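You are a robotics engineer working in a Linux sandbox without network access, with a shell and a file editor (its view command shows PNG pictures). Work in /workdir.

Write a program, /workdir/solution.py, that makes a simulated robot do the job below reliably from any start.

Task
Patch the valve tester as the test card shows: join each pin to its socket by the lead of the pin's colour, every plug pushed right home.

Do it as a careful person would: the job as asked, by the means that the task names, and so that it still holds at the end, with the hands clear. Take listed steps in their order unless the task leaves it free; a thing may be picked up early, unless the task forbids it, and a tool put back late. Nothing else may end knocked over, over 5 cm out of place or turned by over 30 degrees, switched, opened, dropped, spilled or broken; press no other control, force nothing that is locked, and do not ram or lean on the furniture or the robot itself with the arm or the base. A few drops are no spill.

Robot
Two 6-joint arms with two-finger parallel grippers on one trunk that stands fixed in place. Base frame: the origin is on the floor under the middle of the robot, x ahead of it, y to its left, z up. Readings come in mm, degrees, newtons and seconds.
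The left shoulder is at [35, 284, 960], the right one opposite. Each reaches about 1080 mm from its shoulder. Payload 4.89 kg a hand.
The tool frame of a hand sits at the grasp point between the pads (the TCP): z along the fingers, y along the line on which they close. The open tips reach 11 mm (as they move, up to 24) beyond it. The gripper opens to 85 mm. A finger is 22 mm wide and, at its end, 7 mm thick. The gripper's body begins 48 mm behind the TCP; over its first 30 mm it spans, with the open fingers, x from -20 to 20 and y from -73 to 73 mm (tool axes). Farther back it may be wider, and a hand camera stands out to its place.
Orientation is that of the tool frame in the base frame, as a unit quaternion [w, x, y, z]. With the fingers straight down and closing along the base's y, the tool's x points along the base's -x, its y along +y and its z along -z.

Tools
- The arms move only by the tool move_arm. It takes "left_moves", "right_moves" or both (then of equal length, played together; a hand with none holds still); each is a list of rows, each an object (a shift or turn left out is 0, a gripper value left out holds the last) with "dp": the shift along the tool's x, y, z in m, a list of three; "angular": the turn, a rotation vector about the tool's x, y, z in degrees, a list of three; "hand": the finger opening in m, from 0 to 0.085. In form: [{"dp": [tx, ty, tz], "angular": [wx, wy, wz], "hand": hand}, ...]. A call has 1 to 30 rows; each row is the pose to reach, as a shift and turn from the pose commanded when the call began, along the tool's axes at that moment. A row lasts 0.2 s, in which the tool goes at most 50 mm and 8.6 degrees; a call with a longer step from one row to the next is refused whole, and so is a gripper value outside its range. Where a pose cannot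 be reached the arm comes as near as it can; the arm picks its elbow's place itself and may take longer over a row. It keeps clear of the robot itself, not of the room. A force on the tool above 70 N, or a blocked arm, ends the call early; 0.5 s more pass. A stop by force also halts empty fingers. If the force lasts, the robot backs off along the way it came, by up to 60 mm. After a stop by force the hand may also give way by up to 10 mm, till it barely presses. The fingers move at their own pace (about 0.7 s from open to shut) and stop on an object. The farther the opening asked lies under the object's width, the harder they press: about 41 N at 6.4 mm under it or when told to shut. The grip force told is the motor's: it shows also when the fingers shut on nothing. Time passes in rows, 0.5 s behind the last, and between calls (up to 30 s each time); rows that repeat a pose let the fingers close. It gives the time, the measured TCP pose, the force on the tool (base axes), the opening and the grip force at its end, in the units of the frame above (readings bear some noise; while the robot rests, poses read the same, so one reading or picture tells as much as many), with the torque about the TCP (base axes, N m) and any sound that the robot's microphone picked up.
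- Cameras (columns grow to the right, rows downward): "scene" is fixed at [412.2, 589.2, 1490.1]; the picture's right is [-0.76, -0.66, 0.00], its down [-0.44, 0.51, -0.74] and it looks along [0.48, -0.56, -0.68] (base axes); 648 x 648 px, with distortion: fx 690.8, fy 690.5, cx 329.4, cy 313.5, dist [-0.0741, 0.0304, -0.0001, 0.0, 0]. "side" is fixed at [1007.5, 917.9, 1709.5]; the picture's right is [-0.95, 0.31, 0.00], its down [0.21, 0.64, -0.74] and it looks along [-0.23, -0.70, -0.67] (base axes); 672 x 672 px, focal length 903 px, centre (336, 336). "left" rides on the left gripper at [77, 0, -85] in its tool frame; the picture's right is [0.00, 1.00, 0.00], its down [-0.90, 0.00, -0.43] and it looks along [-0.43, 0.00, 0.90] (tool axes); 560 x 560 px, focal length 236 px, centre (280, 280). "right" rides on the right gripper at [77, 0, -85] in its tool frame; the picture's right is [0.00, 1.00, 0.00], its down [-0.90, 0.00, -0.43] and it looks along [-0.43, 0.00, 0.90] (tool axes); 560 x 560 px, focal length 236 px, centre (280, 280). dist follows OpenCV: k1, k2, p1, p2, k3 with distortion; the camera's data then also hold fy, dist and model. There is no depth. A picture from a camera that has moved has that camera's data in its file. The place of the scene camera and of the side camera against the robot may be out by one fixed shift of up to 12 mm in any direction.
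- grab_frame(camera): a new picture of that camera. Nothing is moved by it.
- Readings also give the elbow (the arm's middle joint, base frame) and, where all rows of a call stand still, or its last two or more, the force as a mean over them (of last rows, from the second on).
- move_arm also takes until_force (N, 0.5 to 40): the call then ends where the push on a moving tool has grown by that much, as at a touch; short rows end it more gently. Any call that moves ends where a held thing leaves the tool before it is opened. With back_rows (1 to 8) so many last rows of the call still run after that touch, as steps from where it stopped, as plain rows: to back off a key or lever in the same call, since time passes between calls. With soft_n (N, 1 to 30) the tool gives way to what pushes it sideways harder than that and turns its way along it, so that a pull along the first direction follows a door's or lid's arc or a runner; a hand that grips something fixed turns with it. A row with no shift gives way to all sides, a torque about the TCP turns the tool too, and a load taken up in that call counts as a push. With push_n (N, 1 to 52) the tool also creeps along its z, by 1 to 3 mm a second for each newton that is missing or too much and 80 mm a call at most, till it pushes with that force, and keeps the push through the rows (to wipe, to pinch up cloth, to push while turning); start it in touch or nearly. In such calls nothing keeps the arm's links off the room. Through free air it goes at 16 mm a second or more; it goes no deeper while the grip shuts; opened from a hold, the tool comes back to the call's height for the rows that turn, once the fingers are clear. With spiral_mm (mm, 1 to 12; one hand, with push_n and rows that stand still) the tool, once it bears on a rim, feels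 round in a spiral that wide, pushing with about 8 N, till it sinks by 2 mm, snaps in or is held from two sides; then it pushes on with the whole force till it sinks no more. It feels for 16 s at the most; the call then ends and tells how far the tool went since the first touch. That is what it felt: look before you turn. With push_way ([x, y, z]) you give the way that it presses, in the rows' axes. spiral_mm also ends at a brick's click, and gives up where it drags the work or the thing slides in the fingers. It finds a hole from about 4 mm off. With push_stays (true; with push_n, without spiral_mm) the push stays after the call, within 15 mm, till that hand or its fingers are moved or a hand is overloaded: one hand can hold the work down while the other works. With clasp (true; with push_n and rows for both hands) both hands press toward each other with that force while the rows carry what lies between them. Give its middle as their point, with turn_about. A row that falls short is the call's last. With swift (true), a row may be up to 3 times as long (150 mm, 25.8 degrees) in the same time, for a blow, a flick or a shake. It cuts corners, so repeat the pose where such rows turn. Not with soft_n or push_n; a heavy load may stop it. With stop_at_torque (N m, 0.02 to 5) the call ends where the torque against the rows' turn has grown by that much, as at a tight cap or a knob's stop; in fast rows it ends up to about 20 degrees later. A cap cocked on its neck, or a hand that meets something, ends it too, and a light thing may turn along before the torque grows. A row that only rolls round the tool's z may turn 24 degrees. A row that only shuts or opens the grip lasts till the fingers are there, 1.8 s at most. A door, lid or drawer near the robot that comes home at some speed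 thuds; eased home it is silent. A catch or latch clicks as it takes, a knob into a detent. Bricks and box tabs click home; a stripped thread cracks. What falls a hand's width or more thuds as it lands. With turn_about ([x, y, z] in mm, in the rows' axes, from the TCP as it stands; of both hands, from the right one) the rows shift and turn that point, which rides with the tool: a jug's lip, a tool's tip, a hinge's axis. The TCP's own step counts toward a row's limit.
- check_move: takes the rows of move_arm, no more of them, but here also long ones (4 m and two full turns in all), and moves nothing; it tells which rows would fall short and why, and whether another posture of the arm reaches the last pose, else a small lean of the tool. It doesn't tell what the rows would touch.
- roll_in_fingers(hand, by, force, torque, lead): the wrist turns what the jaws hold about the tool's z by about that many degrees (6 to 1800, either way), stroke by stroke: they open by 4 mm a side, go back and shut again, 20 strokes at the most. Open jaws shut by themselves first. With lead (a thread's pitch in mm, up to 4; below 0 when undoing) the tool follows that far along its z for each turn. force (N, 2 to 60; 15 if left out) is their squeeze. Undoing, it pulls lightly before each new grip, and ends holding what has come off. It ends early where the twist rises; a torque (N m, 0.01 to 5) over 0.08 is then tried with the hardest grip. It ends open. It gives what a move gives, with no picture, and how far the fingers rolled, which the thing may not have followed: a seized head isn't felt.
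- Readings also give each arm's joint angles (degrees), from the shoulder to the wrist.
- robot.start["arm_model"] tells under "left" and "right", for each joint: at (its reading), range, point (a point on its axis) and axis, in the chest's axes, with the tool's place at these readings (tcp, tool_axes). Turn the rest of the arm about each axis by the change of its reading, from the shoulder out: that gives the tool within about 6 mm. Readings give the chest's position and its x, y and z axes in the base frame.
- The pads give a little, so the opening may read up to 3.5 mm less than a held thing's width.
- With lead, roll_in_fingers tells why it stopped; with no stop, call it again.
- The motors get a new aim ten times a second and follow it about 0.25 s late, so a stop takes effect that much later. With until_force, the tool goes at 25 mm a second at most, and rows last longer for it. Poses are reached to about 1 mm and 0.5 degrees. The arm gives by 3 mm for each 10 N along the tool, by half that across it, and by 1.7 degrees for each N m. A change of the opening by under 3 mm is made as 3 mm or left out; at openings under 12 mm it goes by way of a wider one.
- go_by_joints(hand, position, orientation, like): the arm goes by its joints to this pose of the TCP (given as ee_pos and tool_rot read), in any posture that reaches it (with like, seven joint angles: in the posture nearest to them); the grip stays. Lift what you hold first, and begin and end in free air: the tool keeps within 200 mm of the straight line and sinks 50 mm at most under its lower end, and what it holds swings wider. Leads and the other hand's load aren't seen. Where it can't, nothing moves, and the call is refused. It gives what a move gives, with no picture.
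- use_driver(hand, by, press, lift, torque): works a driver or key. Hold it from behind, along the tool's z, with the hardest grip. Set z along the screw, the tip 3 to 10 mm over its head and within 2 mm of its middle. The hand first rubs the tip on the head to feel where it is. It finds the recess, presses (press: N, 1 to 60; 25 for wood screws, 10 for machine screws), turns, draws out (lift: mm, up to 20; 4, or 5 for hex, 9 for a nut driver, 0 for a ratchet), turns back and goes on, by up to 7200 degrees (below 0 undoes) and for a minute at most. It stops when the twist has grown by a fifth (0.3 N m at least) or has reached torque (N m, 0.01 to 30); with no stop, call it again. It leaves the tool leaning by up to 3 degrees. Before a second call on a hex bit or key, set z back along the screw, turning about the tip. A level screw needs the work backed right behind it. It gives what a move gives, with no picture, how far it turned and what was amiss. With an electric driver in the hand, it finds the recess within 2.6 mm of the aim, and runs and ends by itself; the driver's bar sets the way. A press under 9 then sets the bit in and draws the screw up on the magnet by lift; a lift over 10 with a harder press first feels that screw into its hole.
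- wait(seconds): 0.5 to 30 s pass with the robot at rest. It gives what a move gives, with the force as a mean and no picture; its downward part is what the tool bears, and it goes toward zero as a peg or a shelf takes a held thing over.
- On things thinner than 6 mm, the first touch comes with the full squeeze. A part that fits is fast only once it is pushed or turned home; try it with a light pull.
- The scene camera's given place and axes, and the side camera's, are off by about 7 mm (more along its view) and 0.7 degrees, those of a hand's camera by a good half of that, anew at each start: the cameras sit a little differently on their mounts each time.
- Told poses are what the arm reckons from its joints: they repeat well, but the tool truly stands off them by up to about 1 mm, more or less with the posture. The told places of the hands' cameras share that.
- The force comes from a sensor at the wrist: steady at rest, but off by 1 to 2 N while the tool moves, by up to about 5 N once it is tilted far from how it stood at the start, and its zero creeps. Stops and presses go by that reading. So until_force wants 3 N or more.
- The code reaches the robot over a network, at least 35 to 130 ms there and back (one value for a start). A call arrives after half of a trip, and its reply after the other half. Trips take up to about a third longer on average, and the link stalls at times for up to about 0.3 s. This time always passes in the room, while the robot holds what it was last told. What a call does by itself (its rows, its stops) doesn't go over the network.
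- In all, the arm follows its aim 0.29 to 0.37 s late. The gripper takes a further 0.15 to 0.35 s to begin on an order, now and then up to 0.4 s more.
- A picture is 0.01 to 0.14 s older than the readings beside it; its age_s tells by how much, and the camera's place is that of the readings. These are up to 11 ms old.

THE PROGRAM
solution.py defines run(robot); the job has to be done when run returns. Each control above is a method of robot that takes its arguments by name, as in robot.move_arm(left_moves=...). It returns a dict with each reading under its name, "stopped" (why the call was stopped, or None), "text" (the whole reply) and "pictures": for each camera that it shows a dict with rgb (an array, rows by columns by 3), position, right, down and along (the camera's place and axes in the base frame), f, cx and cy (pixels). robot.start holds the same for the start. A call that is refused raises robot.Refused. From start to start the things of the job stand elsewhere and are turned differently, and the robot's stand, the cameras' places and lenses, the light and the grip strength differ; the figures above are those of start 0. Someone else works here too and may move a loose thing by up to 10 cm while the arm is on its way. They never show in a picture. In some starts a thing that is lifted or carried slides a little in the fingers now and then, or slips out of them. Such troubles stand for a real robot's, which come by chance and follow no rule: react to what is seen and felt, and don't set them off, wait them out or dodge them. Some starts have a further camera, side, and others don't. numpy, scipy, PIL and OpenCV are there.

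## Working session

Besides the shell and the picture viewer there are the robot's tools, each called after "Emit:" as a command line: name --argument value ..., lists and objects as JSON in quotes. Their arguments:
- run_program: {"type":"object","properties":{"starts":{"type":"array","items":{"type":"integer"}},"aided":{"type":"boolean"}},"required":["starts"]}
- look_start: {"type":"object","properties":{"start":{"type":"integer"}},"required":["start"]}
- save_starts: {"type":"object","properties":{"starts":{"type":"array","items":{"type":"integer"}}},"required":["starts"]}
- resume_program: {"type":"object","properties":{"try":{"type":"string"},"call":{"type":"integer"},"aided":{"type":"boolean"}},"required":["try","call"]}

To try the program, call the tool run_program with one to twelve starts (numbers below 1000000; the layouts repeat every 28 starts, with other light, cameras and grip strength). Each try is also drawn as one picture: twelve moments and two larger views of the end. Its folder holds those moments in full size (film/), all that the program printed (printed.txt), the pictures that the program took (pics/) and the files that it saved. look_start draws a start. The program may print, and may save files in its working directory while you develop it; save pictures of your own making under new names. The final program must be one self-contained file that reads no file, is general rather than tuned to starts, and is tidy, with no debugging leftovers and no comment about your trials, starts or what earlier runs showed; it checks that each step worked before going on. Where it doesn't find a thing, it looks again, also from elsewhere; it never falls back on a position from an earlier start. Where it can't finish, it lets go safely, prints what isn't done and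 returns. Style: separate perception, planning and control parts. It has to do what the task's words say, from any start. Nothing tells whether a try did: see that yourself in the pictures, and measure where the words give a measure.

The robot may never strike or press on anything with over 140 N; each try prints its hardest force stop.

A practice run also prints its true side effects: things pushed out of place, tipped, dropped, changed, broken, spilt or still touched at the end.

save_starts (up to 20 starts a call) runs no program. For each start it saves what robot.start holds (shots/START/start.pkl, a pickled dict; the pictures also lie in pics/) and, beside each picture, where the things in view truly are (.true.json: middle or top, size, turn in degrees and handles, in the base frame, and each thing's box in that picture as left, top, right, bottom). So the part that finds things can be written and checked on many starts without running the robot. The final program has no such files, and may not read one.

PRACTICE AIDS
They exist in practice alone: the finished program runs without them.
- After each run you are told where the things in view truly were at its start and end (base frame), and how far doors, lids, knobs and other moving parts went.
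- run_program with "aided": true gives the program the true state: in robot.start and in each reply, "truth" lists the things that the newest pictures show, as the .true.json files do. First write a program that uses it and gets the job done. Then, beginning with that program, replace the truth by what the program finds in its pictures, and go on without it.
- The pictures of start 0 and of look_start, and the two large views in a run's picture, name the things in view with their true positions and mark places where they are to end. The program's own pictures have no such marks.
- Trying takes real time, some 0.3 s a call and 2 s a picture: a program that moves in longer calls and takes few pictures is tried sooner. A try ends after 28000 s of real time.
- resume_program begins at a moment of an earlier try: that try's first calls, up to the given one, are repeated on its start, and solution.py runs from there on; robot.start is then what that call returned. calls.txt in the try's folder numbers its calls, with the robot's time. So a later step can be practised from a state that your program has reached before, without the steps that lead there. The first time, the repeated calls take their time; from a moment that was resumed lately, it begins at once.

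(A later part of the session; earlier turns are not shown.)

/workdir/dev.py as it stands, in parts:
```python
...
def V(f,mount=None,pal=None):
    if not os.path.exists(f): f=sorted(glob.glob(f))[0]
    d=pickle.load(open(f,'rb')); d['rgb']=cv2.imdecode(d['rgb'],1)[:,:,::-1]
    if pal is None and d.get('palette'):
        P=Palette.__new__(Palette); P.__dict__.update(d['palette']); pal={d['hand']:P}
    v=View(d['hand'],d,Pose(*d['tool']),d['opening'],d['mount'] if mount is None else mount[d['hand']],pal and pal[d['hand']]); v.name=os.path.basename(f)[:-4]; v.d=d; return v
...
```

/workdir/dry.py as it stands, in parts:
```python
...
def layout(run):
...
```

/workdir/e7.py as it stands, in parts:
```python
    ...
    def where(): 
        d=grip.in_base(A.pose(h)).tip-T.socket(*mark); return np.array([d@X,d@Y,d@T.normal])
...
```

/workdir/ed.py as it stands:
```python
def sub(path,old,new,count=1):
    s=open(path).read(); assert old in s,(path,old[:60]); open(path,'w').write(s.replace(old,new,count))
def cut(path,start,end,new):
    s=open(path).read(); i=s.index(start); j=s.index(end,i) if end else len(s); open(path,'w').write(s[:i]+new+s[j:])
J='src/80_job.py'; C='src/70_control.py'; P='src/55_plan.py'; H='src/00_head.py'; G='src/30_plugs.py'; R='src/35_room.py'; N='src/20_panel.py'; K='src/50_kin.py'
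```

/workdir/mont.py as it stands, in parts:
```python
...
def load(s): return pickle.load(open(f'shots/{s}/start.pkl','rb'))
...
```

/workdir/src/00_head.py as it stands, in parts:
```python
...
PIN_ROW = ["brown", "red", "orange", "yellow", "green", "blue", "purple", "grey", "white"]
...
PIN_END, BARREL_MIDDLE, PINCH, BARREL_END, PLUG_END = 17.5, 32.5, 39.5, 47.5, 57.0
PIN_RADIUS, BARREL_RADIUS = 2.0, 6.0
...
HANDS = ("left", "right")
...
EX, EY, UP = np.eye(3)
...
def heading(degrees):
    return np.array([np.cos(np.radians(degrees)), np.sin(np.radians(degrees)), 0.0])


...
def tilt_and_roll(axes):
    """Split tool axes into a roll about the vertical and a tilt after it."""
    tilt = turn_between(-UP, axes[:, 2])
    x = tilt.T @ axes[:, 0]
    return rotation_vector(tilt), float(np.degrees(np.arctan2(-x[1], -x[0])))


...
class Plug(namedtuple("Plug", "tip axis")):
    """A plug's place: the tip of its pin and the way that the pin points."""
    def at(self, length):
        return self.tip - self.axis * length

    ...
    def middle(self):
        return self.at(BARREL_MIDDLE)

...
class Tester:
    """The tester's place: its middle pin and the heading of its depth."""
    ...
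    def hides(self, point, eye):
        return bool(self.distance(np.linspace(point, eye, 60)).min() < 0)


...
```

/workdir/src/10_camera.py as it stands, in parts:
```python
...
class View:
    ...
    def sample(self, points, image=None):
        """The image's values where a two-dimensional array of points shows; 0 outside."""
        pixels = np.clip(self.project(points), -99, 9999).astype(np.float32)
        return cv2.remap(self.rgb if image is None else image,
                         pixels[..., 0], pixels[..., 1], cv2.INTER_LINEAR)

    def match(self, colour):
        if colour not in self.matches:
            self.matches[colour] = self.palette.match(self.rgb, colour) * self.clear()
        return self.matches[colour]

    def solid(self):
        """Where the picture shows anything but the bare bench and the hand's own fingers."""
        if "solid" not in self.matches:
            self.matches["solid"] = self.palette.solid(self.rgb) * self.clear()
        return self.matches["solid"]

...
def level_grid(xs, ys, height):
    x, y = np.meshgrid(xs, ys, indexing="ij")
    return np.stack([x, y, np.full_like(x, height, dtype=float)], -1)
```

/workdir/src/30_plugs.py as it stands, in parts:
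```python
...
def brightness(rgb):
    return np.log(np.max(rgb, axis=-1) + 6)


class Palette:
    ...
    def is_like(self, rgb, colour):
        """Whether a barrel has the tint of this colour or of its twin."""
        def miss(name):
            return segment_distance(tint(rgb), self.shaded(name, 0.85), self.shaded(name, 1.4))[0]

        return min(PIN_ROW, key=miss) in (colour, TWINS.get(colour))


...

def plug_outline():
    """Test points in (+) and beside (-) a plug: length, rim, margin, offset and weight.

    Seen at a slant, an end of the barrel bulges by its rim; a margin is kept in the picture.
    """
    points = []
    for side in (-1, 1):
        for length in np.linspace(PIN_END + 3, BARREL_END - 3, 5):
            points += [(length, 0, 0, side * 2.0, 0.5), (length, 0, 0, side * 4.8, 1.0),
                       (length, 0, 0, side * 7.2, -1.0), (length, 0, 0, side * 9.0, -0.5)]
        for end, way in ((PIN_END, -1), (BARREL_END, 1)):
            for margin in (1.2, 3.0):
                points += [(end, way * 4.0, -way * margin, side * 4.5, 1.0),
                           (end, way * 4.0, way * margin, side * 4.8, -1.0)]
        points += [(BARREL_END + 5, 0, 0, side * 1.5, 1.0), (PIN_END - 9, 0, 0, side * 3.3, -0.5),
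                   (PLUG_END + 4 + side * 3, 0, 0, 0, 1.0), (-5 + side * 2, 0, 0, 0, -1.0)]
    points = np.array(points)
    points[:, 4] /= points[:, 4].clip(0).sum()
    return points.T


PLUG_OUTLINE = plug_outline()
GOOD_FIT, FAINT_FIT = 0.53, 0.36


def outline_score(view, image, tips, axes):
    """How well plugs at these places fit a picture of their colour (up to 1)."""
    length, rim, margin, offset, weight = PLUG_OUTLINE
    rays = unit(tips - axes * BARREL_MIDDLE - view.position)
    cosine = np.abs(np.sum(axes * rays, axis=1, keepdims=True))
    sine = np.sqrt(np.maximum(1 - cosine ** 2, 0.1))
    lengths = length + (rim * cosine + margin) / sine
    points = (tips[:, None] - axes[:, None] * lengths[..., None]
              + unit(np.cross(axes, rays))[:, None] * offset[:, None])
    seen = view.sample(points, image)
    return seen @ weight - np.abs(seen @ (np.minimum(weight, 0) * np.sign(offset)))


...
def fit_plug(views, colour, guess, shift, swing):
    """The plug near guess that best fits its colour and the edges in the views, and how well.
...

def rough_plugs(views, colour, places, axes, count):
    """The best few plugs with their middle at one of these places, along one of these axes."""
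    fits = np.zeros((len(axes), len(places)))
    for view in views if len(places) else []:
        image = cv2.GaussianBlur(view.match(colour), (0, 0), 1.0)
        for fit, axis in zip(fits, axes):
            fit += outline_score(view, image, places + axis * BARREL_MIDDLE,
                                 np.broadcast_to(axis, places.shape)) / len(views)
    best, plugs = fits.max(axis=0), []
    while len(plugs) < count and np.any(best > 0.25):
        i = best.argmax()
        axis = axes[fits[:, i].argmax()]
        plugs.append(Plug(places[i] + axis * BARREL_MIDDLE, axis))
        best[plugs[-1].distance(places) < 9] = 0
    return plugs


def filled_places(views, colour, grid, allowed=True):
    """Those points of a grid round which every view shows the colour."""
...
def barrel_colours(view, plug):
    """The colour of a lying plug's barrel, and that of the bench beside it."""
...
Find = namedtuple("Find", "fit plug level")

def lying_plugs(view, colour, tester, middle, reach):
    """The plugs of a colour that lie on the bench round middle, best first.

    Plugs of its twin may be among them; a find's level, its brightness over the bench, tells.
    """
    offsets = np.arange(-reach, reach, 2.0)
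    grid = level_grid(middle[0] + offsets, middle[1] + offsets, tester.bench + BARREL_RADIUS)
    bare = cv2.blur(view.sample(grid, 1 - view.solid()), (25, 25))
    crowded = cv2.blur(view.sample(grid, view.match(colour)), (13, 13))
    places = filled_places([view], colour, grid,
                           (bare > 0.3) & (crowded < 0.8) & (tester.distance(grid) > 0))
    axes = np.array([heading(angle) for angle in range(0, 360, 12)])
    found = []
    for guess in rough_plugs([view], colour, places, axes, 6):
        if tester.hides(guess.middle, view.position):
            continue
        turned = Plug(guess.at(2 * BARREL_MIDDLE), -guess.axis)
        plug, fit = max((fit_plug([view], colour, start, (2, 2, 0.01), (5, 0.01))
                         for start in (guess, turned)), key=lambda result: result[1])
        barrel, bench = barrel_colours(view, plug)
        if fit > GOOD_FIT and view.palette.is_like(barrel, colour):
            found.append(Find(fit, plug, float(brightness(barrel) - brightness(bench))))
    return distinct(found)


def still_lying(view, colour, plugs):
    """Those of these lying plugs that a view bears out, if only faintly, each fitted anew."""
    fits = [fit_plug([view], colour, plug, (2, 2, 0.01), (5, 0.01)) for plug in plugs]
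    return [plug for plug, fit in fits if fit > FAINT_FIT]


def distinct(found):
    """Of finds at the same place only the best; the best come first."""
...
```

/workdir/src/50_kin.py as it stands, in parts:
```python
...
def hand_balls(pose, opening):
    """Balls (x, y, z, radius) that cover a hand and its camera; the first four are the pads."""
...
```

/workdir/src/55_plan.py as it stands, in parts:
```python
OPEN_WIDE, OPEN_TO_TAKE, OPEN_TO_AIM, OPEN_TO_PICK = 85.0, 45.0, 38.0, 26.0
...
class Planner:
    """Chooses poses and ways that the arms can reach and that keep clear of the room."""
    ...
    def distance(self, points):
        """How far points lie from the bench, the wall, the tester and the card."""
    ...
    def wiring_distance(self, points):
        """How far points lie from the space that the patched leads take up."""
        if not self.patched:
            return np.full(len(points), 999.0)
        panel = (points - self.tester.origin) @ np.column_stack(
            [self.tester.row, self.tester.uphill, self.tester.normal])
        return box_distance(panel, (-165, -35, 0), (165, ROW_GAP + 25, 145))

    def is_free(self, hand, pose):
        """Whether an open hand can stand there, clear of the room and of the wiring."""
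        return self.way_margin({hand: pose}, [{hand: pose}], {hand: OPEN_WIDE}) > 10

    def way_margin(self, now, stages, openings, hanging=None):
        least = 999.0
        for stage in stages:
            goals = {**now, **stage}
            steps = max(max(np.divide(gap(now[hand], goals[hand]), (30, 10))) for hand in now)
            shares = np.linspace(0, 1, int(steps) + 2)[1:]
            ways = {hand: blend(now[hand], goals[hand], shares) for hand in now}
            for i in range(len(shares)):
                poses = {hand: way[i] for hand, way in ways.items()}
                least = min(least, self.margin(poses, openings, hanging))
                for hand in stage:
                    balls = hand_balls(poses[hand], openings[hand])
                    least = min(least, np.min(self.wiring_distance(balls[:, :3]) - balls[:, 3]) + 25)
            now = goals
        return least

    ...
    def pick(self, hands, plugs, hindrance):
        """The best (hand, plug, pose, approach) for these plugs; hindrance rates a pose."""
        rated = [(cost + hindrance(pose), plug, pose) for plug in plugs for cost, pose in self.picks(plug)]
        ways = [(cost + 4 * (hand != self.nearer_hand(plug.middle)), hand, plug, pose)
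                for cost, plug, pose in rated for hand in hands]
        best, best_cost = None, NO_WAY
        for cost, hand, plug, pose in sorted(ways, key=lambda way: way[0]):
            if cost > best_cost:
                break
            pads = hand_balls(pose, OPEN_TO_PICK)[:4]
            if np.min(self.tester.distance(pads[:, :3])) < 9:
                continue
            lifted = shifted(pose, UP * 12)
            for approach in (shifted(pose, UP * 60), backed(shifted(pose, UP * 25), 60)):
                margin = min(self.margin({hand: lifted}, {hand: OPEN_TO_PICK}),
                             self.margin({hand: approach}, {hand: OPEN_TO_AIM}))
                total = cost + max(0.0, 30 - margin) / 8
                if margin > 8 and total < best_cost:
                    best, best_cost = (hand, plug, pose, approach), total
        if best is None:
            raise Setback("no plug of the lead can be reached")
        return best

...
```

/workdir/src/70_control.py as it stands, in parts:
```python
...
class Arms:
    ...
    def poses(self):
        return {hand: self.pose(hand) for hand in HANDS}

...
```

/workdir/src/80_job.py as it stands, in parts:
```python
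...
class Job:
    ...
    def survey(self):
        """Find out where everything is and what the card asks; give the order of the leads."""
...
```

View /workdir/v/a.png

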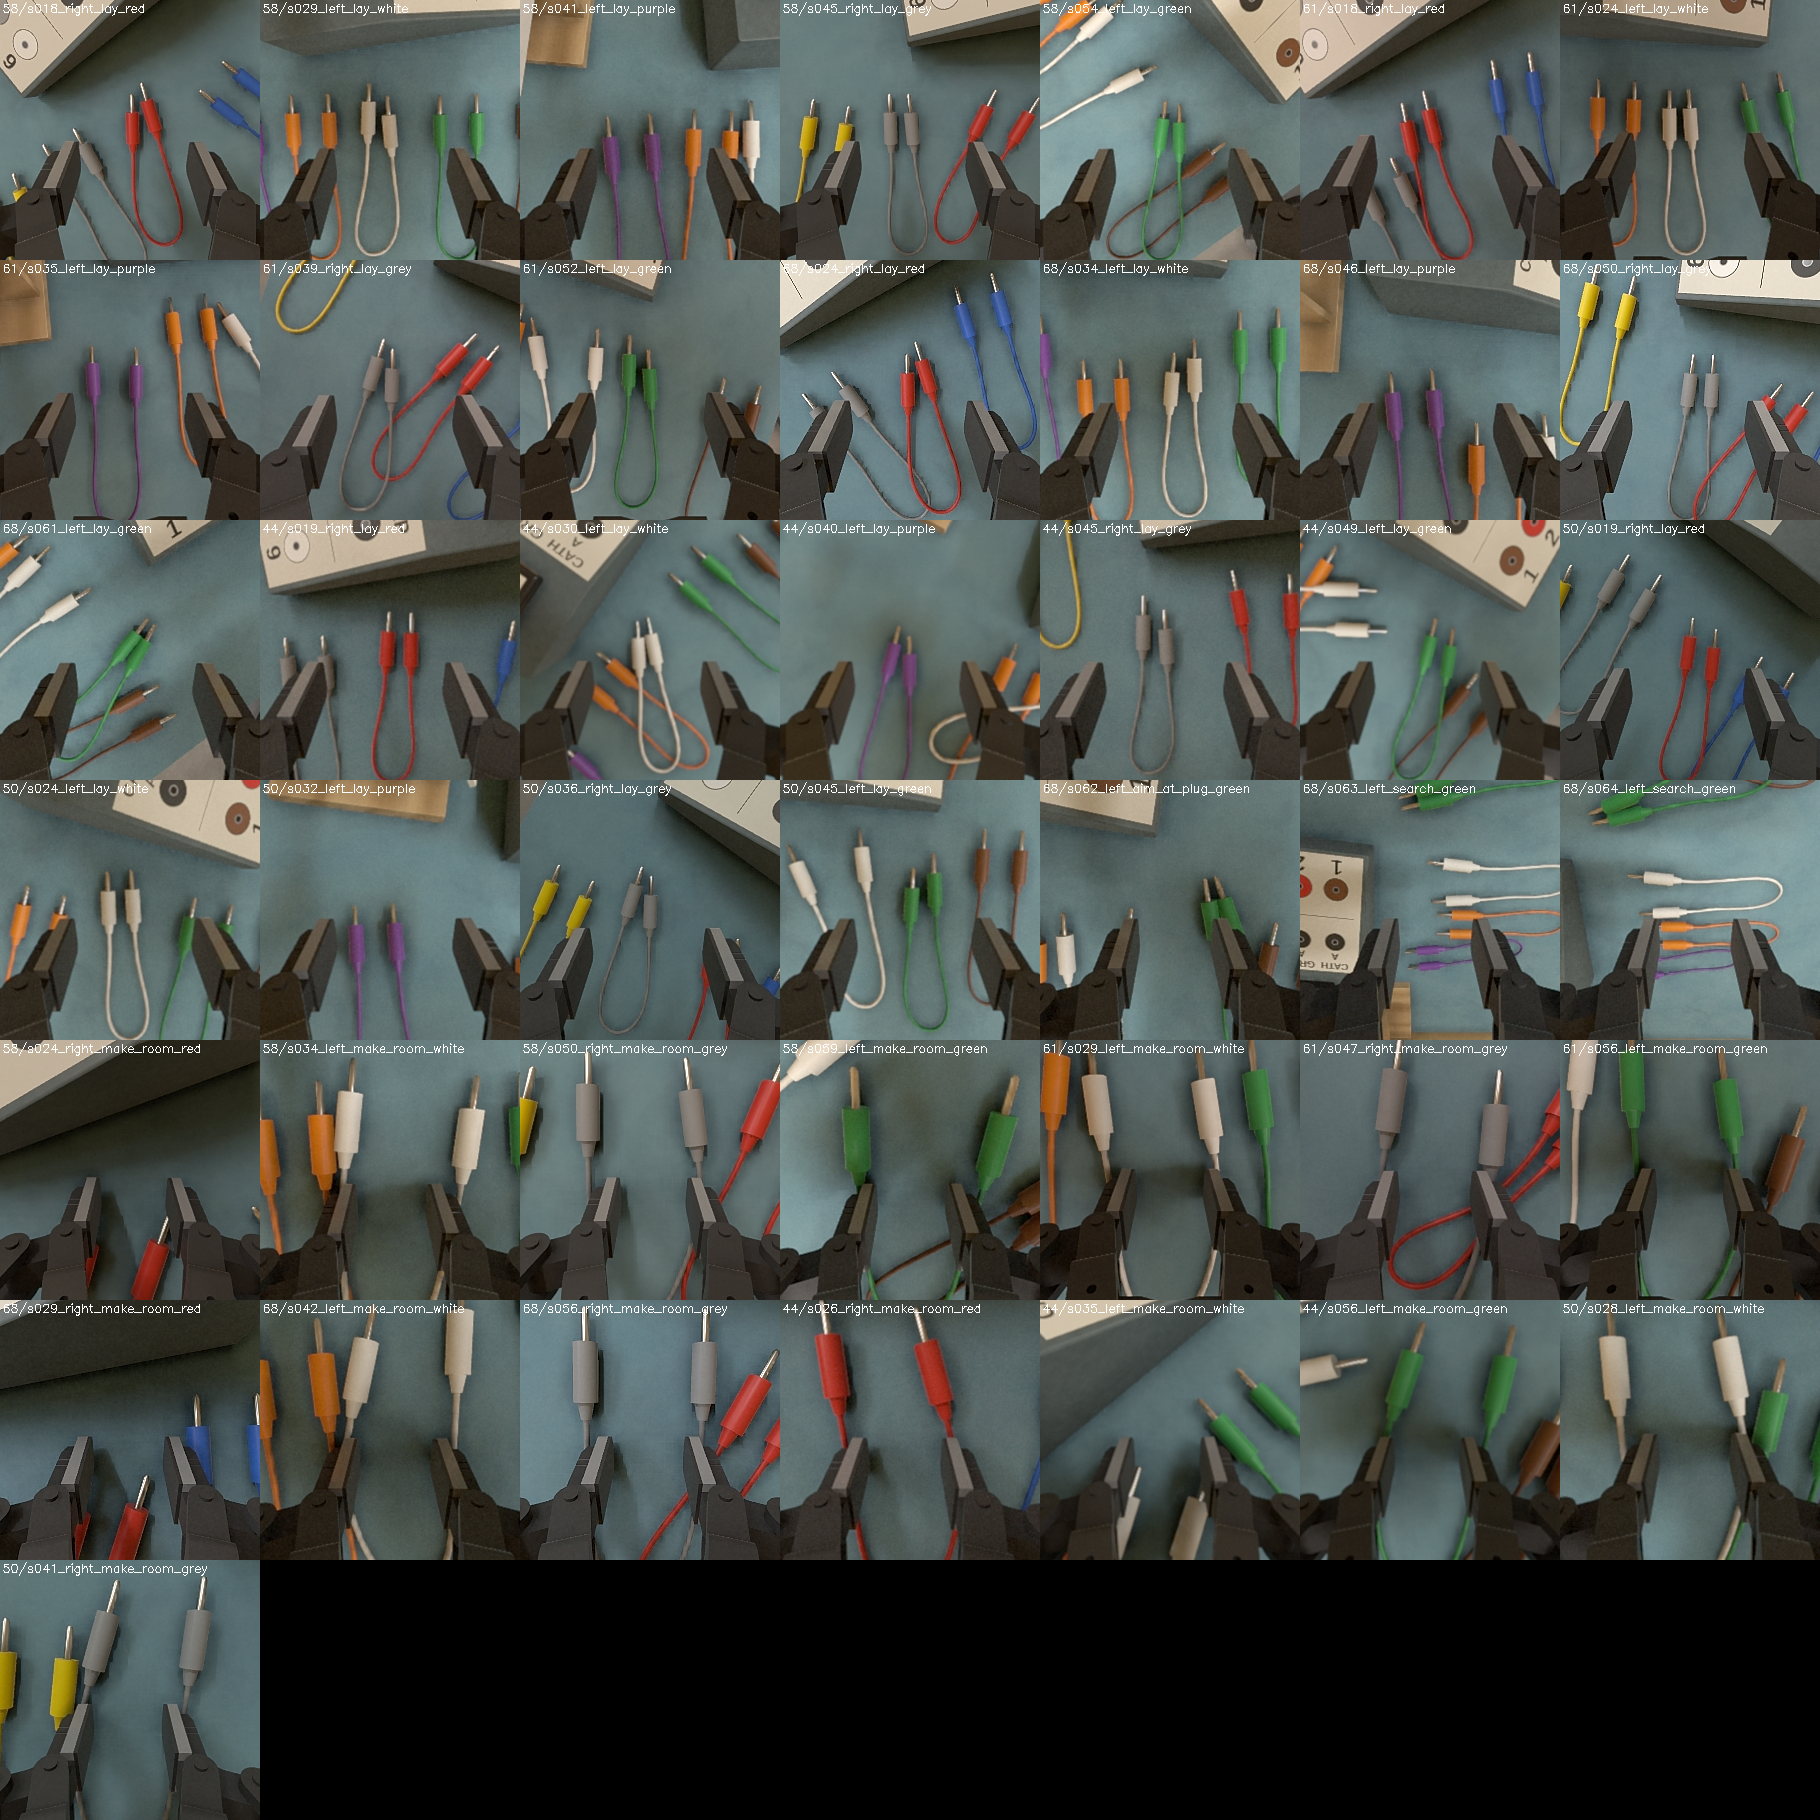

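```bash
cd /workdir; cat > t48.py <<'E'
from dev import *
import dev
np.set_printoptions(precision=2)
o,y,m,p=pickle.load(open('runs/018_start68/survey.pkl','rb')); T=Tester(o,y)
def paired(v,colour,middle,reach):
    offsets = np.arange(-reach, reach, 2.0)
    grid = level_grid(middle[0] + offsets, middle[1] + offsets, T.bench + BARREL_RADIUS)
    bare = cv2.blur(v.sample(grid, 1 - v.solid()), (25, 25))
    crowded = cv2.blur(v.sample(grid, v.match(colour)), (13, 13))
    places = filled_places([v], colour, grid,(bare > 0.3) & (T.distance(grid) > 0))
    axes = np.array([heading(angle) for angle in range(0, 360, 12)])
    old=dev.PLUG_OUTLINE; new=old.copy(); new[3]+=np.where(new[3]==0,np.where(np.arange(new.shape[1])<new.shape[1]/2,-6,6),6*np.sign(new[3]))
    dev.PLUG_OUTLINE=new
    G=rough_plugs([v],colour,places,axes,2); sc=[outline_score(v,v.match(colour),g.tip[None],g.axis[None])[0] for g in G]
    dev.PLUG_OUTLINE=old
    out=[]
    for g,s in zip(G,sc):
        fs=[fit_plug([v],colour,Plug(g.tip+np.cross(UP,g.axis)*k,g.axis),(2,2,.01),(5,.01)) for k in (-6,6)]
        out.append((round(float(s),2),g.middle.round(),g.axis[:2],[(round(f,2),p.middle.round()[:2]) for p,f in fs]))
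    return out
for f in sorted(glob.glob('runs/018_start68/*green.pkl'))[1:16]:
    v=V(f); print(v.name,paired(v,'green',v.tool.p,300))
E
python t48.py
```

```text
s061_left_lay_green [(0.59, array([769., 215., 745.]), array([ 0.31, -0.95]), [(0.54, array([763., 213.])), (0.56, array([776., 216.]))])]
s062_left_aim_at_plug_green []
s063_left_search_green [(0.59, array([772., 212., 745.]), array([ 0.31, -0.95]), [(0.5, array([764., 212.])), (0.51, array([777., 216.]))])]
s064_left_search_green [(0.62, array([770., 214., 745.]), array([ 0.31, -0.95]), [(0.5, array([764., 212.])), (0.53, array([777., 215.]))])]
s065_left_search_green []
s066_left_search_green [(0.65, array([770., 217., 745.]), array([ 0.31, -0.95]), [(0.43, array([767., 215.])), (0.46, array([776., 216.]))])]
s067_left_search_green [(0.29, array([742., 262., 745.]), array([-0.91,  0.41]), [(0.26, array([747., 263.])), (0.23, array([744., 256.]))]), (0.28, array([774., 240., 745.]), array([ 0.81, -0.59]), [(0.36, array([769., 236.])), (0.14, array([776., 250.]))])]
s068_left_search_green []
s069_left_search_green [(0.79, array([770., 215., 745.]), array([ 0.31, -0.95]), [(0.47, array([765., 213.])), (0.43, array([778., 215.]))]), (0.33, array([774., 233., 745.]), array([0.5 , 0.87]), [(0.28, array([771., 231.])), (0.3, array([769., 236.]))])]
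s070_right_search_green []
s071_right_search_green []
s072_right_search_green [(0.57, array([770., 214., 745.]), array([ 0.31, -0.95]), [(0.48, array([763., 216.])), (0.51, array([776., 216.]))])]
s073_right_search_green []
s074_left_search_green [(0.66, array([771., 212., 745.]), array([ 0.31, -0.95]), [(0.49, array([764., 212.])), (0.49, array([777., 215.]))])]
s075_left_search_green [(0.59, array([770., 215., 745.]), array([ 0.31, -0.95]), [(0.47, array([765., 212.])), (0.54, array([777., 215.]))])]
```

```bash
cd /workdir; python - <<'E'
from ed import *
cut(G,'def plug_outline','GOOD_FIT, FAINT_FIT','''def plug_outline(apart):
    """Test points in (+) and beside (-) a plug: length, rim, margin, offset and weight.

    Seen at a slant, an end of the barrel bulges by its rim; a margin is kept in the picture.
    With its halves set apart, it is the outline of two plugs that lie side by side.
    """
    half = []
    for length in np.linspace(PIN_END + 3, BARREL_END - 3, 5):
        half += [(length, 0, 0, 2.0, 0.5), (length, 0, 0, 4.8, 1.0),
                 (length, 0, 0, 7.2, -1.0), (length, 0, 0, 9.0, -0.5)]
    for (end, way), margin in product(((PIN_END, -1), (BARREL_END, 1)), (1.2, 3.0)):
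        half += [(end, way * 4.0, -way * margin, 4.5, 1.0), (end, way * 4.0, way * margin, 4.8, -1.0)]
    half += [(BARREL_END + 5, 0, 0, 1.5, 1.0), (PIN_END - 9, 0, 0, 3.3, -0.5)]
    points = np.vstack([(np.array(half + [(PLUG_END + 4 + side * 3, 0, 0, 0, 1.0), (-5 + side * 2, 0, 0, 0, -1.0)])
                         + (0, 0, 0, apart / 2, 0)) * (1, 1, 1, side, 1) for side in (-1, 1)])
    points[:, 4] /= points[:, 4].clip(0).sum()
    return points.T


ONE_PLUG, TWO_PLUGS = plug_outline(0.0), plug_outline(2 * BARREL_RADIUS)
''')
sub(G,'''def outline_score(view, image, tips, axes):
    """How well plugs at these places fit a picture of their colour (up to 1)."""
    length, rim, margin, offset, weight = PLUG_OUTLINE
''','''def outline_score(view, image, tips, axes, outline=ONE_PLUG):
    """How well plugs at these places fit a picture of their colour (up to 1)."""
    length, rim, margin, offset, weight = outline
''')
sub(G,'''def rough_plugs(views, colour, places, axes, count):''','''def rough_plugs(views, colour, places, axes, count, outline=ONE_PLUG, least=0.25):''')
sub(G,'''np.broadcast_to(axis, places.shape)) / len(views)''','''np.broadcast_to(axis, places.shape), outline) / len(views)''')
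sub(G,'np.any(best > 0.25)','np.any(best > least)')
cut(G,'def lying_plugs','def still_lying','''def lying_guesses(view, colour, tester, middle, reach):
    """Where plugs of a colour may lie round middle, alone or side by side, each with the fit that it needs."""
    offsets = np.arange(-reach, reach, 2.0)
    grid = level_grid(middle[0] + offsets, middle[1] + offsets, tester.bench + BARREL_RADIUS)
    on_bench = (cv2.blur(view.sample(grid, 1 - view.solid()), (25, 25)) > 0.3) & (tester.distance(grid) > 0)
    filling = cv2.blur(view.sample(grid, view.match(colour)), (13, 13))
    axes = np.array([heading(angle) for angle in range(0, 360, 12)])
    alone, paired = (filled_places([view], colour, grid, on_bench & test) for test in (filling < 0.8, filling > 0.6))
    return [(plug, GOOD_FIT) for plug in rough_plugs([view], colour, alone, axes, 6)] + [
        (Plug(pair.tip + np.cross(UP, pair.axis) * aside, pair.axis), FAINT_FIT)
        for pair in rough_plugs([view], colour, paired, axes, 1, TWO_PLUGS, 0.5)
        for aside in (-BARREL_RADIUS, BARREL_RADIUS)]


def lying_plugs(view, colour, tester, middle, reach):
    """The plugs of a colour that lie on the bench round middle, best first.

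    Plugs of its twin may be among them; a find's level, its brightness over the bench, tells.
    """
    found = []
    for guess, needed in lying_guesses(view, colour, tester, middle, reach):
        if tester.hides(guess.middle, view.position):
            continue
        turned = Plug(guess.at(2 * BARREL_MIDDLE), -guess.axis)
        plug, fit = max((fit_plug([view], colour, start, (2, 2, 0.01), (5, 0.01))
                         for start in (guess, turned)), key=lambda result: result[1])
        barrel, bench = barrel_colours(view, plug)
        if fit > needed and view.palette.is_like(barrel, colour):
            found.append(Find(fit, plug, float(brightness(barrel) - brightness(bench))))
    return distinct(found)


''')
E
cat > t49.py <<'E'
from dev import *
np.set_printoptions(precision=2)
for d in sys.argv[1:]:
    o,y,m,p=pickle.load(open(d+'/survey.pkl','rb')); T=Tester(o,y)
    fs=glob.glob(d+'/*look_over*.pkl')+glob.glob(d+'/*search*.pkl')[:16]+glob.glob(d+'/*_lay_*.pkl')+glob.glob(d+'/*aim_at*.pkl')[::3]
    for f in sorted(fs):
        v=V(f)
        for c in PIN_ROW:
            if c=='white': continue
            G=[g for g,n in lying_guesses(v,c,T,v.tool.p,300) if n==FAINT_FIT]
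            if G:
                F=lying_plugs(v,c,T,v.tool.p,300)
                print(d[5:],v.name,c,G[0].middle.round()[:2],[(round(x.fit,2),x.plug.middle.round()[:2].tolist(),x.plug.axis[:2].round(1).tolist()) for x in F if np.linalg.norm(x.plug.middle-G[0].middle)<25])
E
time python t49.py runs/018_start68 runs/018_start44
```

```text
018_start68 s037_left_aim_at_plug_white grey [644. 354.] []
018_start68 s040_left_aim_at_plug_white grey [644. 360.] []
018_start68 s061_left_lay_green green [764. 213.] [(0.56, [776.0, 216.0], [0.2, -1.0]), (0.54, [763.0, 213.0], [0.4, -0.9])]
018_start68 s085_left_search_green green [766. 210.] [(0.53, [778.0, 215.0], [0.2, -1.0]), (0.51, [765.0, 212.0], [0.3, -0.9])]
018_start68 s094_right_search_green green [763. 215.] [(0.5, [762.0, 216.0], [0.3, -1.0]), (0.49, [776.0, 217.0], [0.2, -1.0])]
018_start68 s096_left_search_green green [765. 212.] [(0.5, [777.0, 215.0], [0.2, -1.0]), (0.49, [765.0, 212.0], [0.3, -0.9])]
018_start68 s097_left_search_green green [764. 214.] [(0.53, [777.0, 215.0], [0.2, -1.0]), (0.5, [764.0, 212.0], [0.4, -0.9])]
018_start68 s108_left_search_green green [764. 214.] [(0.52, [777.0, 216.0], [0.2, -1.0]), (0.5, [764.0, 212.0], [0.3, -0.9])]
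018_start68 s118_left_search_green green [766. 209.] [(0.51, [777.0, 215.0], [0.2, -1.0]), (0.49, [765.0, 212.0], [0.3, -0.9])]
018_start68 s140_left_search_green green [765. 211.] [(0.52, [777.0, 215.0], [0.2, -1.0]), (0.49, [764.0, 213.0], [0.4, -0.9])]
018_start68 s146_left_search_green green [765. 211.] [(0.46, [765.0, 212.0], [0.3, -0.9]), (0.41, [777.0, 215.0], [0.2, -1.0])]
018_start44 s049_left_lay_green purple [990. 236.] [(0.55, [1005.0, 240.0], [0.4, -0.9]), (0.51, [986.0, 241.0], [0.6, -0.8])]
018_start44 s053_left_aim_at_plug_green grey [594.  56.] []
real	1m8.385s
user	1m7.440s
sys	0m1.680s
```

```bash
cd /workdir; time python t49.py runs/017_start{56,59,61,63,65,75,77,83,111}
```

```text
017_start56 s110_right_aim_at_plug_red brown [1041. -265.] [(0.37, [1055.0, -263.0], [0.4, -0.9])]
017_start56 s110_right_aim_at_plug_red orange [ 633. -387.] [(0.38, [630.0, -393.0], [-0.1, -1.0])]
017_start63 s106_right_aim_at_plug_red brown [ 634. -480.] []
017_start75 s051_right_aim_at_plug_grey grey [649. -34.] [(0.41, [643.0, -22.0], [0.2, 1.0])]
017_start83 s141_right_aim_at_plug_red grey [ 809. -210.] []
real	1m15.239s
user	1m14.103s
sys	0m1.554s
```

```bash
cd /workdir; python - <<'E'
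from ed import *
sub(G,'GOOD_FIT, FAINT_FIT = 0.53, 0.36','GOOD_FIT, FAIR_FIT, FAINT_FIT = 0.53, 0.45, 0.36')
sub(G,'* aside, pair.axis), FAINT_FIT)','* aside, pair.axis), FAIR_FIT)')
E
grep -n "SETBACK" -B14 -A22 runs/017_start65/log.txt | cut -c1-230; grep -n "thud" -B3 -A1 runs/015_start19/log.txt runs/016_start55/log.txt | cut -c1-230
```

```text
301-   [227] sink t=529.6 real=868 n=14 {'until_force': 6} R [ 754.1 -174.7  824.8] e=12.0/0.1 F=[-3.9 -3.4  1.7] o=12.0 STOP stopped in row 9 (right hand): the force on the tool changed by as much as was asked; the commanded pose
302-   [228] snap s069_right_feel_panel_grey
303-before 0.08 [24.9  0.8 42.1] 38.98
304-touch [-0.3 -0.1  0.1] 11 [25.1  0.7 41.8] 38.98 0.71
305-   [229] find_hole t=531.5 real=873 n=4  R [ 754.9 -181.   828.1] e=0.6/0.4 F=[-4.1 -2.9  0. ] o=12.0  
306-   [230] sink t=533.9 real=878 n=8 {'until_force': 7} R [ 758.7 -180.4  818.3] e=1.4/0.5 F=[-3.9 -1.1  4.1] o=12.0  
307-DAB [0. 0.] [7.63] [-0.7  0.1]
308-   [231] sink t=537.5 real=886 n=20 {'until_force': 24} R [ 762.  -180.5  808.8] e=21.8/0.3 F=[-3.8 -2.6  3.5] o=12.0 STOP stopped in row 15 (right hand): the force on the tool changed by as much as was asked; the commanded po
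309-PUSH 24 17.65 True
310-   [232] snap s070_right_plug_in_grey
311-   [233] draw_back t=539.0 real=888 n=1  R [ 761.9 -180.5  807.4] e=1.4/0.5 F=[-4.6 -2.8 -0.2] o=22.4  
312-   [234] draw_back t=545.4 real=892 n=6 {'until_force': 7.0} R [ 643.7 -197.4  880.6] e=0.6/0.0 F=[-4.  -3.6  0.3] o=22.4  
313-===== yellow
314-pick yellow Plug(mid [ 676.3 -166.1  745.6] ax [-0.14  0.99  0.  ]) [[19.8  2.8  0. ], -82.05] 0.00
315:SETBACK yellow there is no free way for the arms
316-   [235] snap s071_left_patch_yellow
317-   [236] snap s072_right_patch_yellow
318-   [237] snap s073_scene_patch_yellow.jpg
319-   [239] search t=551.4 real=899 n=10  R [ 642.9 -170.1  899.8] e=0.4/0.5 F=[-0.7 -1.1  0. ] o=22.4  
320-   [240] snap s074_right_search_yellow
321-pick yellow Plug(mid [ 643.2 -170.8  745.6] ax [-0.13  0.99  0.  ]) [[19.8  2.5  0. ], -82.80] 0.00
322-   [241] aim_at_plug t=555.7 real=902 n=14  R [ 643.8 -174.3  826. ] e=0.4/0.2 F=[1.  0.7 1.2] o=25.6  
323-   [242] snap s075_right_aim_at_plug_yellow
324-pick yellow Plug(mid [ 644.  -171.8  745.6] ax [-0.13  0.99  0.  ]) [[19.8  2.5  0. ], -82.71] 0.01
325-   [243] lower t=557.8 real=905 n=3  R [ 643.9 -175.5  782.2] e=0.6/0.2 F=[0.5 0.1 1.5] o=25.6  
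326-   [244] lower t=559.9 real=906 n=7 {'until_force': 4} R [ 645.2 -175.7  766.4] e=0.8/0.3 F=[-0.1  0.1  0.6] o=25.6  
327-   [245] pick_up t=561.5 real=907 n=1  R [ 645.1 -175.8  766.7] e=0.3/0.0 F=[ 0.  -0.4  1.5] o=11.2  
328-grip right Plug(mid [-3.4  0.  21.2] ax [ 0.94 -0.    0.34])
329-   [246] leave t=563.2 real=910 n=2 {'until_force': 14.0} R [ 644.1 -175.8  790.6] e=0.6/0.3 F=[-0.5 -0.1 -0.1] o=11.2  
330-   [247] leave t=565.4 real=913 n=2 {'until_force': 14.0} R [ 644.2 -175.9  825.9] e=0.4/0.2 F=[1.6 0.2 0.4] o=11.2  
331-   [248] present t=576.2 real=930 n=10 {'until_force': 7.0} R [ 643.6 -175.7 1073.6] e=0.7/0.0 F=[ 0.7 -0.3  0.3] o=11.2  
332-   [249] present t=581.4 real=939 n=21  R [ 574.2  -33.5 1043.2] e=0.8/0.3 F=[0.4 0.1 0.6] o=11.6  
333-   [250] present t=586.8 real=949 n=23  R [ 776.1  184.2 1049.3] e=0.5/0.3 F=[-0.7 -0.4  0.4] o=11.6  
334-   [251] watch_hanging t=589.8 real=954 n=11  L [650.7 207.9 937.1] e=0.2/0.3 F=[-3.2  2.3 -0.6] o=45.2  
335-   [253] snap s076_left_watch_hanging_yellow
336-   [254] watch_hanging t=597.3 real=961 n=10  L [648.4 269.5 937.5] e=0.5/0.3 F=[-3.3  0.2 -0.5] o=45.2  
337-   [255] snap s077_left_watch_hanging_yellow
runs/015_start19/log.txt-525-   [400] snap s112_scene_draw_back_red.jpg
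runs/015_start19/log.txt-526-   truth [[[887.00, 27.00, 812.00], 67.00, 20], [[757.00, 132.00, 858.00], -10.00, 20]]
runs/015_start19/log.txt-527-   [401] draw_back t=842.6 real=2148 n=8 {'until_force': 7.0} R [879.8  21.9 828.2] e=96.4/17.7 F=[ 1.8 -0.2  1.1] o=23.2 STOP stopped in row 3 (right hand): the force on the tool changed by as much as
runs/015_start19/log.txt:528:   [402] rest t=845.4 real=2174 n=16  R [ 642.  -232.9  958.7] e=181.5/18.7 F=[ 1.2 -0.9 -1.2] o=23.2 STOP stopped in row 11 (left hand): the held thing left the tool; the commanded pose is now the mea
runs/015_start19/log.txt-529-SETBACK red a move ended early (stopped in row 11 (left hand): the held thing left the tool; the commanded pose is now the measured one)
--
runs/016_start55/log.txt-1023-   [757] snap s230_scene_patch_white.jpg
runs/016_start55/log.txt-1024-   truth []
runs/016_start55/log.txt-1025-   [759] put_down t=1581.8 real=2306 n=3 {'until_force': 4} L [753.7 145.1 798.6] e=0.4/0.0 F=[-0.9 -0.8  3.5] o=12.2 R [818.8 108.4 973.5] e=1.0/0.1 F=[-1.1 -1.1 -1.2] o=12.5  
runs/016_start55/log.txt:1026:   [760] draw_back t=1583.1 real=2307 n=1  R [818.8 108.4 973.6] e=0.1/0.0 F=[-1.1 -1.  -1.1] o=22.7  [heard: thud]
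runs/016_start55/log.txt-1027-   [761] draw_back t=1589.4 real=2312 n=6 {'until_force': 7.0} R [ 777.7   65.8 1100.7] e=0.4/0.1 F=[-1.2 -1.1 -1.6] o=22.7  
--
runs/016_start55/log.txt-1293-   [968] snap s310_scene_patch_white.jpg
runs/016_start55/log.txt-1294-   truth []
runs/016_start55/log.txt-1295-   [970] put_down t=1918.8 real=2688 n=3 {'until_force': 4} L [766.3 155.6 801.8] e=0.1/0.0 F=[-0.3 -1.4  3.5] o=11.5 R [820.3 107.1 972.4] e=0.4/0.0 F=[-1.1 -1.  -1. ] o=11.5  
runs/016_start55/log.txt:1296:   [971] draw_back t=1920.0 real=2689 n=1  R [820.3 107.1 972.4] e=0.0/0.0 F=[-1.3 -1.  -0.7] o=23.0  [heard: thud]
runs/016_start55/log.txt-1297-   [972] draw_back t=1926.3 real=2698 n=6 {'until_force': 7.0} R [ 779.    65.1 1099. ] e=0.6/0.0 F=[-0.9 -0.8 -1.5] o=23.0  
--
runs/016_start55/log.txt-1562-   [1178] snap s390_scene_patch_white.jpg
runs/016_start55/log.txt-1563-   truth []
runs/016_start55/log.txt-1564-   [1180] put_down t=2261.3 real=3079 n=3 {'until_force': 4} L [750.8 127.9 798.5] e=0.4/0.0 F=[-0.8 -0.6  3.3] o=11.2 R [819.7 107.7 973.2] e=0.4/0.0 F=[-2.2 -1.8 -0.3] o=11.5  
runs/016_start55/log.txt:1565:   [1181] draw_back t=2262.6 real=3081 n=1  R [819.7 107.7 973.3] e=0.1/0.0 F=[-2.3 -1.6  0. ] o=23.0  [heard: thud]
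runs/016_start55/log.txt-1566-   [1182] draw_back t=2268.9 real=3090 n=6 {'until_force': 7.0} R [ 778.2   66.  1100.7] e=0.6/0.0 F=[-1.4 -0.9 -1. ] o=23.0  
```

```bash
cd /workdir; cat dry.py; cat t43.py; python t43.py runs/016_start* runs/017_start* | cut -c1-250
```

```text
import dev,sys,random,re,glob,pickle,time,traceback
from dev import *
G=dev.__dict__
LOG=[]; TG=dict(zip(PIN_ROW,[2,1,0,6,7,5,4,3,8]))
G['note']=lambda *a: None; G['peek']=lambda *a: None; G['dump']=lambda *a: None
def layout(run):
    L=open(run+'/log.txt').read(); o,y,m,_=pickle.load(open(run+'/survey.pkl','rb'))
    r=re.search(r'room \[([^\]]*)\] \S+ (\S+) (\S+)',L); card=Card([float(x) for x in r.group(1).split()],0)
    line=[l for l in L.split('\n') if l.startswith('leads')][0]; leads={}
    for c in PIN_ROW:
        k=re.search(c+r': \[\[\S+, \[([^\]]*)\], \S+\], \[\S+, \[([^\]]*)\]',line)
        if k:
            a,b=(np.array([float(x) for x in k.group(i).split()]) for i in (1,2)); ax=unit(np.cross(UP,b-a)); ax*=np.sign(ax[1]*(o[1]-a[1]))
            leads[c]=[Plug(p+ax*BARREL_MIDDLE,ax) for p in (a,b)]
    return Tester(o,y),card,float(r.group(2)),float(r.group(3)),leads
def why(P,S):
    js={h:P.models[h].solve(S['pose'][h]) for h in HANDS}
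    for h in HANDS:
        if js[h] is None: return h+' unreach'
    b={h:np.vstack([hand_balls(S['pose'][h],S['open'][h]),P.models[h].balls(js[h])]) for h in HANDS}
    o=[(balls_gap(b['left'],b['right'])-10,'arms')]
    for h in HANDS:
        d=P.distance(b[h][4:,:3])-b[h][4:,3]; i=int(d.argmin()); o.append((d[i],'%s ball %d at %s'%(h,i+4,b[h][i+4,:3].round())))
        if P.models[h].strain(js[h]): o.append((-2*P.models[h].strain(js[h]),'%s strain %s'%(h,js[h].round())))
    return min(o)[1]
class Robot:
    def __init__(s,start): s.start=start
def dry(run,start,pf,seed):
    rnd=random.Random(seed); st=pickle.load(open(f'shots/{start%28}/start.pkl','rb'))
    job=Job(Robot(st)); A=job.arms; P=job.plan; P.tester,P.card,P.front,P.wall,leads=layout(run); job.lifting.leads=dict(leads); job.marks={c:((1,TG[c]),(0,i)) for i,c in enumerate(PIN_ROW)}
    S={'pose':{h:resting(h) for h in HANDS},'open':{h:85. for h in HANDS},'snap':False,'c':None}; worst={}; A.reading={'stopped':None,'text':''}
    A.pose=lambda h:S['pose'][h]; A.opening=lambda h:S['open'][h]; A.wait=lambda t:None; A.heard=lambda x:S['snap']
    class Vw: name=''
    def look(h): v=Vw(); v.tool=S['pose'][h]; v.position=v.tool.p; return v
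    A.look=look; job.lifting.overviews=[look('left')]
    def send(paths,openings=None,**o):
        f=sys._getframe(1)
        while f.f_code.co_name in ('move','go','travel','view_from','views_from','grip','creep','enter','feel','swing','<lambda>','settle'): f=f.f_back
        for i in range(len(next(iter(paths.values())))):
            for h in paths: S['pose'][h]=paths[h][i]
            if i%2==0:
                m=P.margin(S['pose'],S['open'])
                k=f.f_code.co_name
                if m<worst.get(k,(99,))[0]: worst[k]=(round(m),S['c'],why(P,S) if m<8 else '')
        for h,w in (openings or {}).items(): S['open'][h]=w if w>1 else (12. if f.f_code.co_name!='make_room' else 0.)
        if f.f_code.co_name in('present','plug_first','plug_second','let_hang') and job.grips and rnd.random()<pf/4: S['open'][rnd.choice(list(job.grips))]=0.
        return True
    A.send=send
    def sink(h,T,depth,force):
        k=sys._getframe(1).f_code.co_name; d={'feel_panel':0,'find_hole':6,'push_home':17.5}[k]; S['snap']=k=='push_home'
        A.feel(h,-T.normal*(d-job.plugging.depth(h,T)),force); return d
    job.plugging.sink=sink
    G['follow_tester']=lambda v,t,m,r:(t,9); G['clutter_under']=lambda *a:0.2*(rnd.random()<pf); G['crowded_side']=lambda v,p:np.cross(UP,p.axis)
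    job.lifting.plugs_in_view=lambda v,c,m,r:leads[c]
    def hang(views,c,middle,reach):
        ax=unit(-UP+np.array([rnd.gauss(0.15,.15),rnd.gauss(0,.15),0])); return Plug(middle+[rnd.gauss(5,8),rnd.gauss(0,8),rnd.gauss(0,4)]+ax*BARREL_MIDDLE,ax),0.8
    G['hanging_plug']=hang; G['fit_plug']=lambda v,c,p,a,b:(p,0.8)
    G['held_plug']=lambda v,g,t=None:((slanted_grip(rnd.choice([20,47,52,70])) if rnd.random()<pf else slanted_grip(g.slant+rnd.gauss(0,2))) if t else g,0.8)
    out=[]; G['print']=lambda s:out.append(s)
    t=time.time()
    for c in patching_order(TG,P.waiting_for('white',job.marks['white'])):
        S['c']=c
        try: job.patch(c)
        except Exception as e: out.append('FAILED '+c+' '+traceback.format_exc()[-400:]); break
    G['hole_brightness']=lambda *a:0.7; job.plugging.inspect(); job.withdraw(); out+=['undone '+c for c in job.undone(PIN_ROW)]
    from collections import Counter
    print(run[-10:],'%.0fs'%(time.time()-t),{k:v for k,v in worst.items() if v[0]<8},dict(Counter(o.split(': ',1)[-1] if not o.startswith('FAIL') else o for o in out)))
if __name__=='__main__':
    for run in sys.argv[2:]: dry(run,int(run.split('start')[1]),float(sys.argv[1]),1)
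import re,glob,sys,numpy as np
np.set_printoptions(precision=1,suppress=True)
A=lambda s:np.array(s.split(),float)
for run in sys.argv[1:]:
    L=open(run+'/log.txt').read(); line=[l for l in L.split('\n') if l.startswith('leads')][-1]; out=[]
    for blk in L.split('===== ')[1:]:
        c=blk.split('\n')[0]; k=re.search(c+r': \[\[\S+, \[([^\]]*)\], \S+\], \[\S+, \[([^\]]*)\]',line)
        ps=[A(m) for m in re.findall(r'pick \w+ Plug\(mid \[([^\]]*)\]',blk)]
        if not k: out.append(c+' not in survey')
        elif ps:
            d=max(min(np.linalg.norm(p-A(k.group(i))) for i in (1,2)) for p in ps)
            if d>6: out.append('%s moved %.0f'%(c,d))
        for a,sa,b,sb in re.findall(r'before \S+ \[([^\]]*)\] (\S+)\ntouch \[[^\]]*\] \d+ \[([^\]]*)\] (\S+)',blk):
            d=np.linalg.norm(A(a)-A(b))
            if d>3.5 or abs(float(sa)-float(sb))>3: out.append('%s slid %s %.0f'%(c,A(b)-A(a),float(sb)-float(sa)))
        for m in re.findall(r'\ntester \[([^\]]*)\]',blk):
            if np.linalg.norm(A(m))>3: out.append('%s tester %s'%(c,A(m)))
        out+=[c+' SB '+m[:50] for m in re.findall(r'SETBACK \w+ (.*)',blk)][:4]
    print(run[5:],out)
016_start29 []
016_start41 []
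016_start42 []
016_start44 []
016_start45 ['blue slid [-3.1  0.2  3.8] -5']
016_start46 []
016_start48 []
016_start50 []
016_start51 []
016_start52 []
016_start54 []
016_start55 ['white SB the plug cannot reach its socket as held', 'white SB the plug cannot reach its socket as held', 'white SB the plug cannot reach its socket as held', 'white SB the plug cannot reach its socket as held', 'white moved 115', 'white
017_start111 []
017_start56 ['grey moved 207', 'grey SB the lead is not where it was']
017_start58 []
017_start59 []
017_start61 []
017_start63 []
017_start65 ['yellow SB there is no free way for the arms', 'orange slid [ 2.  -0.5 -3. ] 3']
017_start66 ['red moved 26', 'red SB the fingers missed the plug', 'red SB the fingers missed the plug', 'red SB the fingers missed the plug', 'red SB the fingers missed the plug', 'red moved 26', 'red SB the fingers missed the plug', 'red SB the fin
017_start68 []
017_start75 ['yellow moved 9']
017_start77 ['green moved 58']
017_start83 []
```

```bash
cd /workdir; python - <<'E'
from ed import *
sub(P,'''    def is_free(self, hand, pose):''','''    def wiring_margin(self, pose, opening):
        """How clear of the wiring a hand is; it may brush the leads, which give way."""
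        balls = hand_balls(pose, opening)
        return float(np.min(self.wiring_distance(balls[:, :3]) - balls[:, 3])) + 25

    def is_free(self, hand, pose):''')
sub(P,'''                least = min(least, self.margin(poses, openings, hanging))
                for hand in stage:
                    balls = hand_balls(poses[hand], openings[hand])
                    least = min(least, np.min(self.wiring_distance(balls[:, :3]) - balls[:, 3]) + 25)
''','''                least = min(least, self.margin(poses, openings, hanging),
                            *(self.wiring_margin(poses[hand], openings[hand]) for hand in stage))
''')
sub(P,'''                             self.margin({hand: approach}, {hand: OPEN_TO_AIM}))
''','''                             self.margin({hand: approach}, {hand: OPEN_TO_AIM}),
                             self.wiring_margin(approach, OPEN_TO_AIM) + 10)
''')
E
cat > t50.py <<'E'
from dry import *
# reachability of picks over a grid of lying plugs, with wiring
run=sys.argv[1]; st=pickle.load(open(f'shots/{int(run.split("start")[1])%28}/start.pkl','rb'))
P=Planner(st); P.tester,P.card,P.front,P.wall,leads=layout(run); T=P.tester; P.patched={'blue':((1,5),(0,5))}
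print(T.origin,T.yaw,P.front)
for yaw in (90,45,0,180):
  for d in (-50,-60,-75,-90,-110):
    row=[]
    for s in (-150,0,150):
        mid=T.origin+T.back*d+T.row*s; mid[2]=T.bench+6; ax=heading(T.yaw+yaw); p=Plug(mid+ax*BARREL_MIDDLE,ax)
        if T.distance(np.array([p.tip,p.at(PLUG_END)])).min()<2: row.append('   -   '); continue
        try:
            h,_,pose,ap=P.pick(HANDS,[p],lambda q:0); row.append('%s tilt %s w=%.0f'%(h[0],tilt_and_roll(pose.R)[0][:2].round(),P.wiring_margin(ap,38)))
        except Setback: row.append('NO')
    print(yaw,d,row)
E
time python t50.py runs/017_start65
```

```text
[775.  -76.2 782.1] 2.1944086651155077 600.0
90 -50 ['NO', 'NO', 'NO']
90 -60 ['l tilt [ 46. -33.] w=28', 'r tilt [ 46. -33.] w=28', 'r tilt [ 46. -33.] w=10']
90 -75 ['l tilt [-20.  -1.] w=2', 'r tilt [ 41. -16.] w=4', 'r tilt [20.  1.] w=2']
90 -90 ['l tilt [-20.  -1.] w=24', 'r tilt [ 41. -16.] w=18', 'r tilt [20.  1.] w=24']
90 -110 ['l tilt [43. -7.] w=20', 'l tilt [43. -7.] w=14', 'r tilt [20.  1.] w=28']
45 -50 ['NO', '   -   ', '   -   ']
45 -60 ['l tilt [ 18. -26.] w=18', 'r tilt [ 18. -26.] w=18', 'r tilt [ 18. -26.] w=11']
45 -75 ['l tilt [ 23. -22.] w=18', 'r tilt [ 23. -22.] w=18', 'r tilt [ 23. -22.] w=22']
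45 -90 ['l tilt [ 23. -22.] w=32', 'r tilt [ 23. -22.] w=32', 'r tilt [ 15. -14.] w=20']
45 -110 ['l tilt [ 15. -14.] w=26', 'l tilt [ 15. -14.] w=26', 'r tilt [ 15. -14.] w=37']
0 -50 ['   -   ', '   -   ', '   -   ']
0 -60 ['   -   ', '   -   ', '   -   ']
0 -75 ['l tilt [  1. -20.] w=31', 'r tilt [ -3. -20.] w=28', 'r tilt [ -3. -20.] w=28']
0 -90 ['l tilt [  1. -20.] w=26', 'r tilt [ -3. -20.] w=27', 'r tilt [ -3. -20.] w=27']
0 -110 ['l tilt [  1. -20.] w=33', 'l tilt [  1. -20.] w=33', 'r tilt [ -3. -20.] w=34']
180 -50 ['   -   ', '   -   ', '   -   ']
180 -60 ['   -   ', '   -   ', '   -   ']
180 -75 ['l tilt [  1. -20.] w=31', 'r tilt [  1. -20.] w=31', 'r tilt [  1. -20.] w=31']
180 -90 ['l tilt [  1. -20.] w=27', 'r tilt [  1. -20.] w=27', 'r tilt [  1. -20.] w=27']
180 -110 ['l tilt [-0.  5.] w=9', 'l tilt [-0.  5.] w=9', 'r tilt [-0.  5.] w=9']
real	0m6.359s
user	0m6.419s
sys	0m0.058s
```

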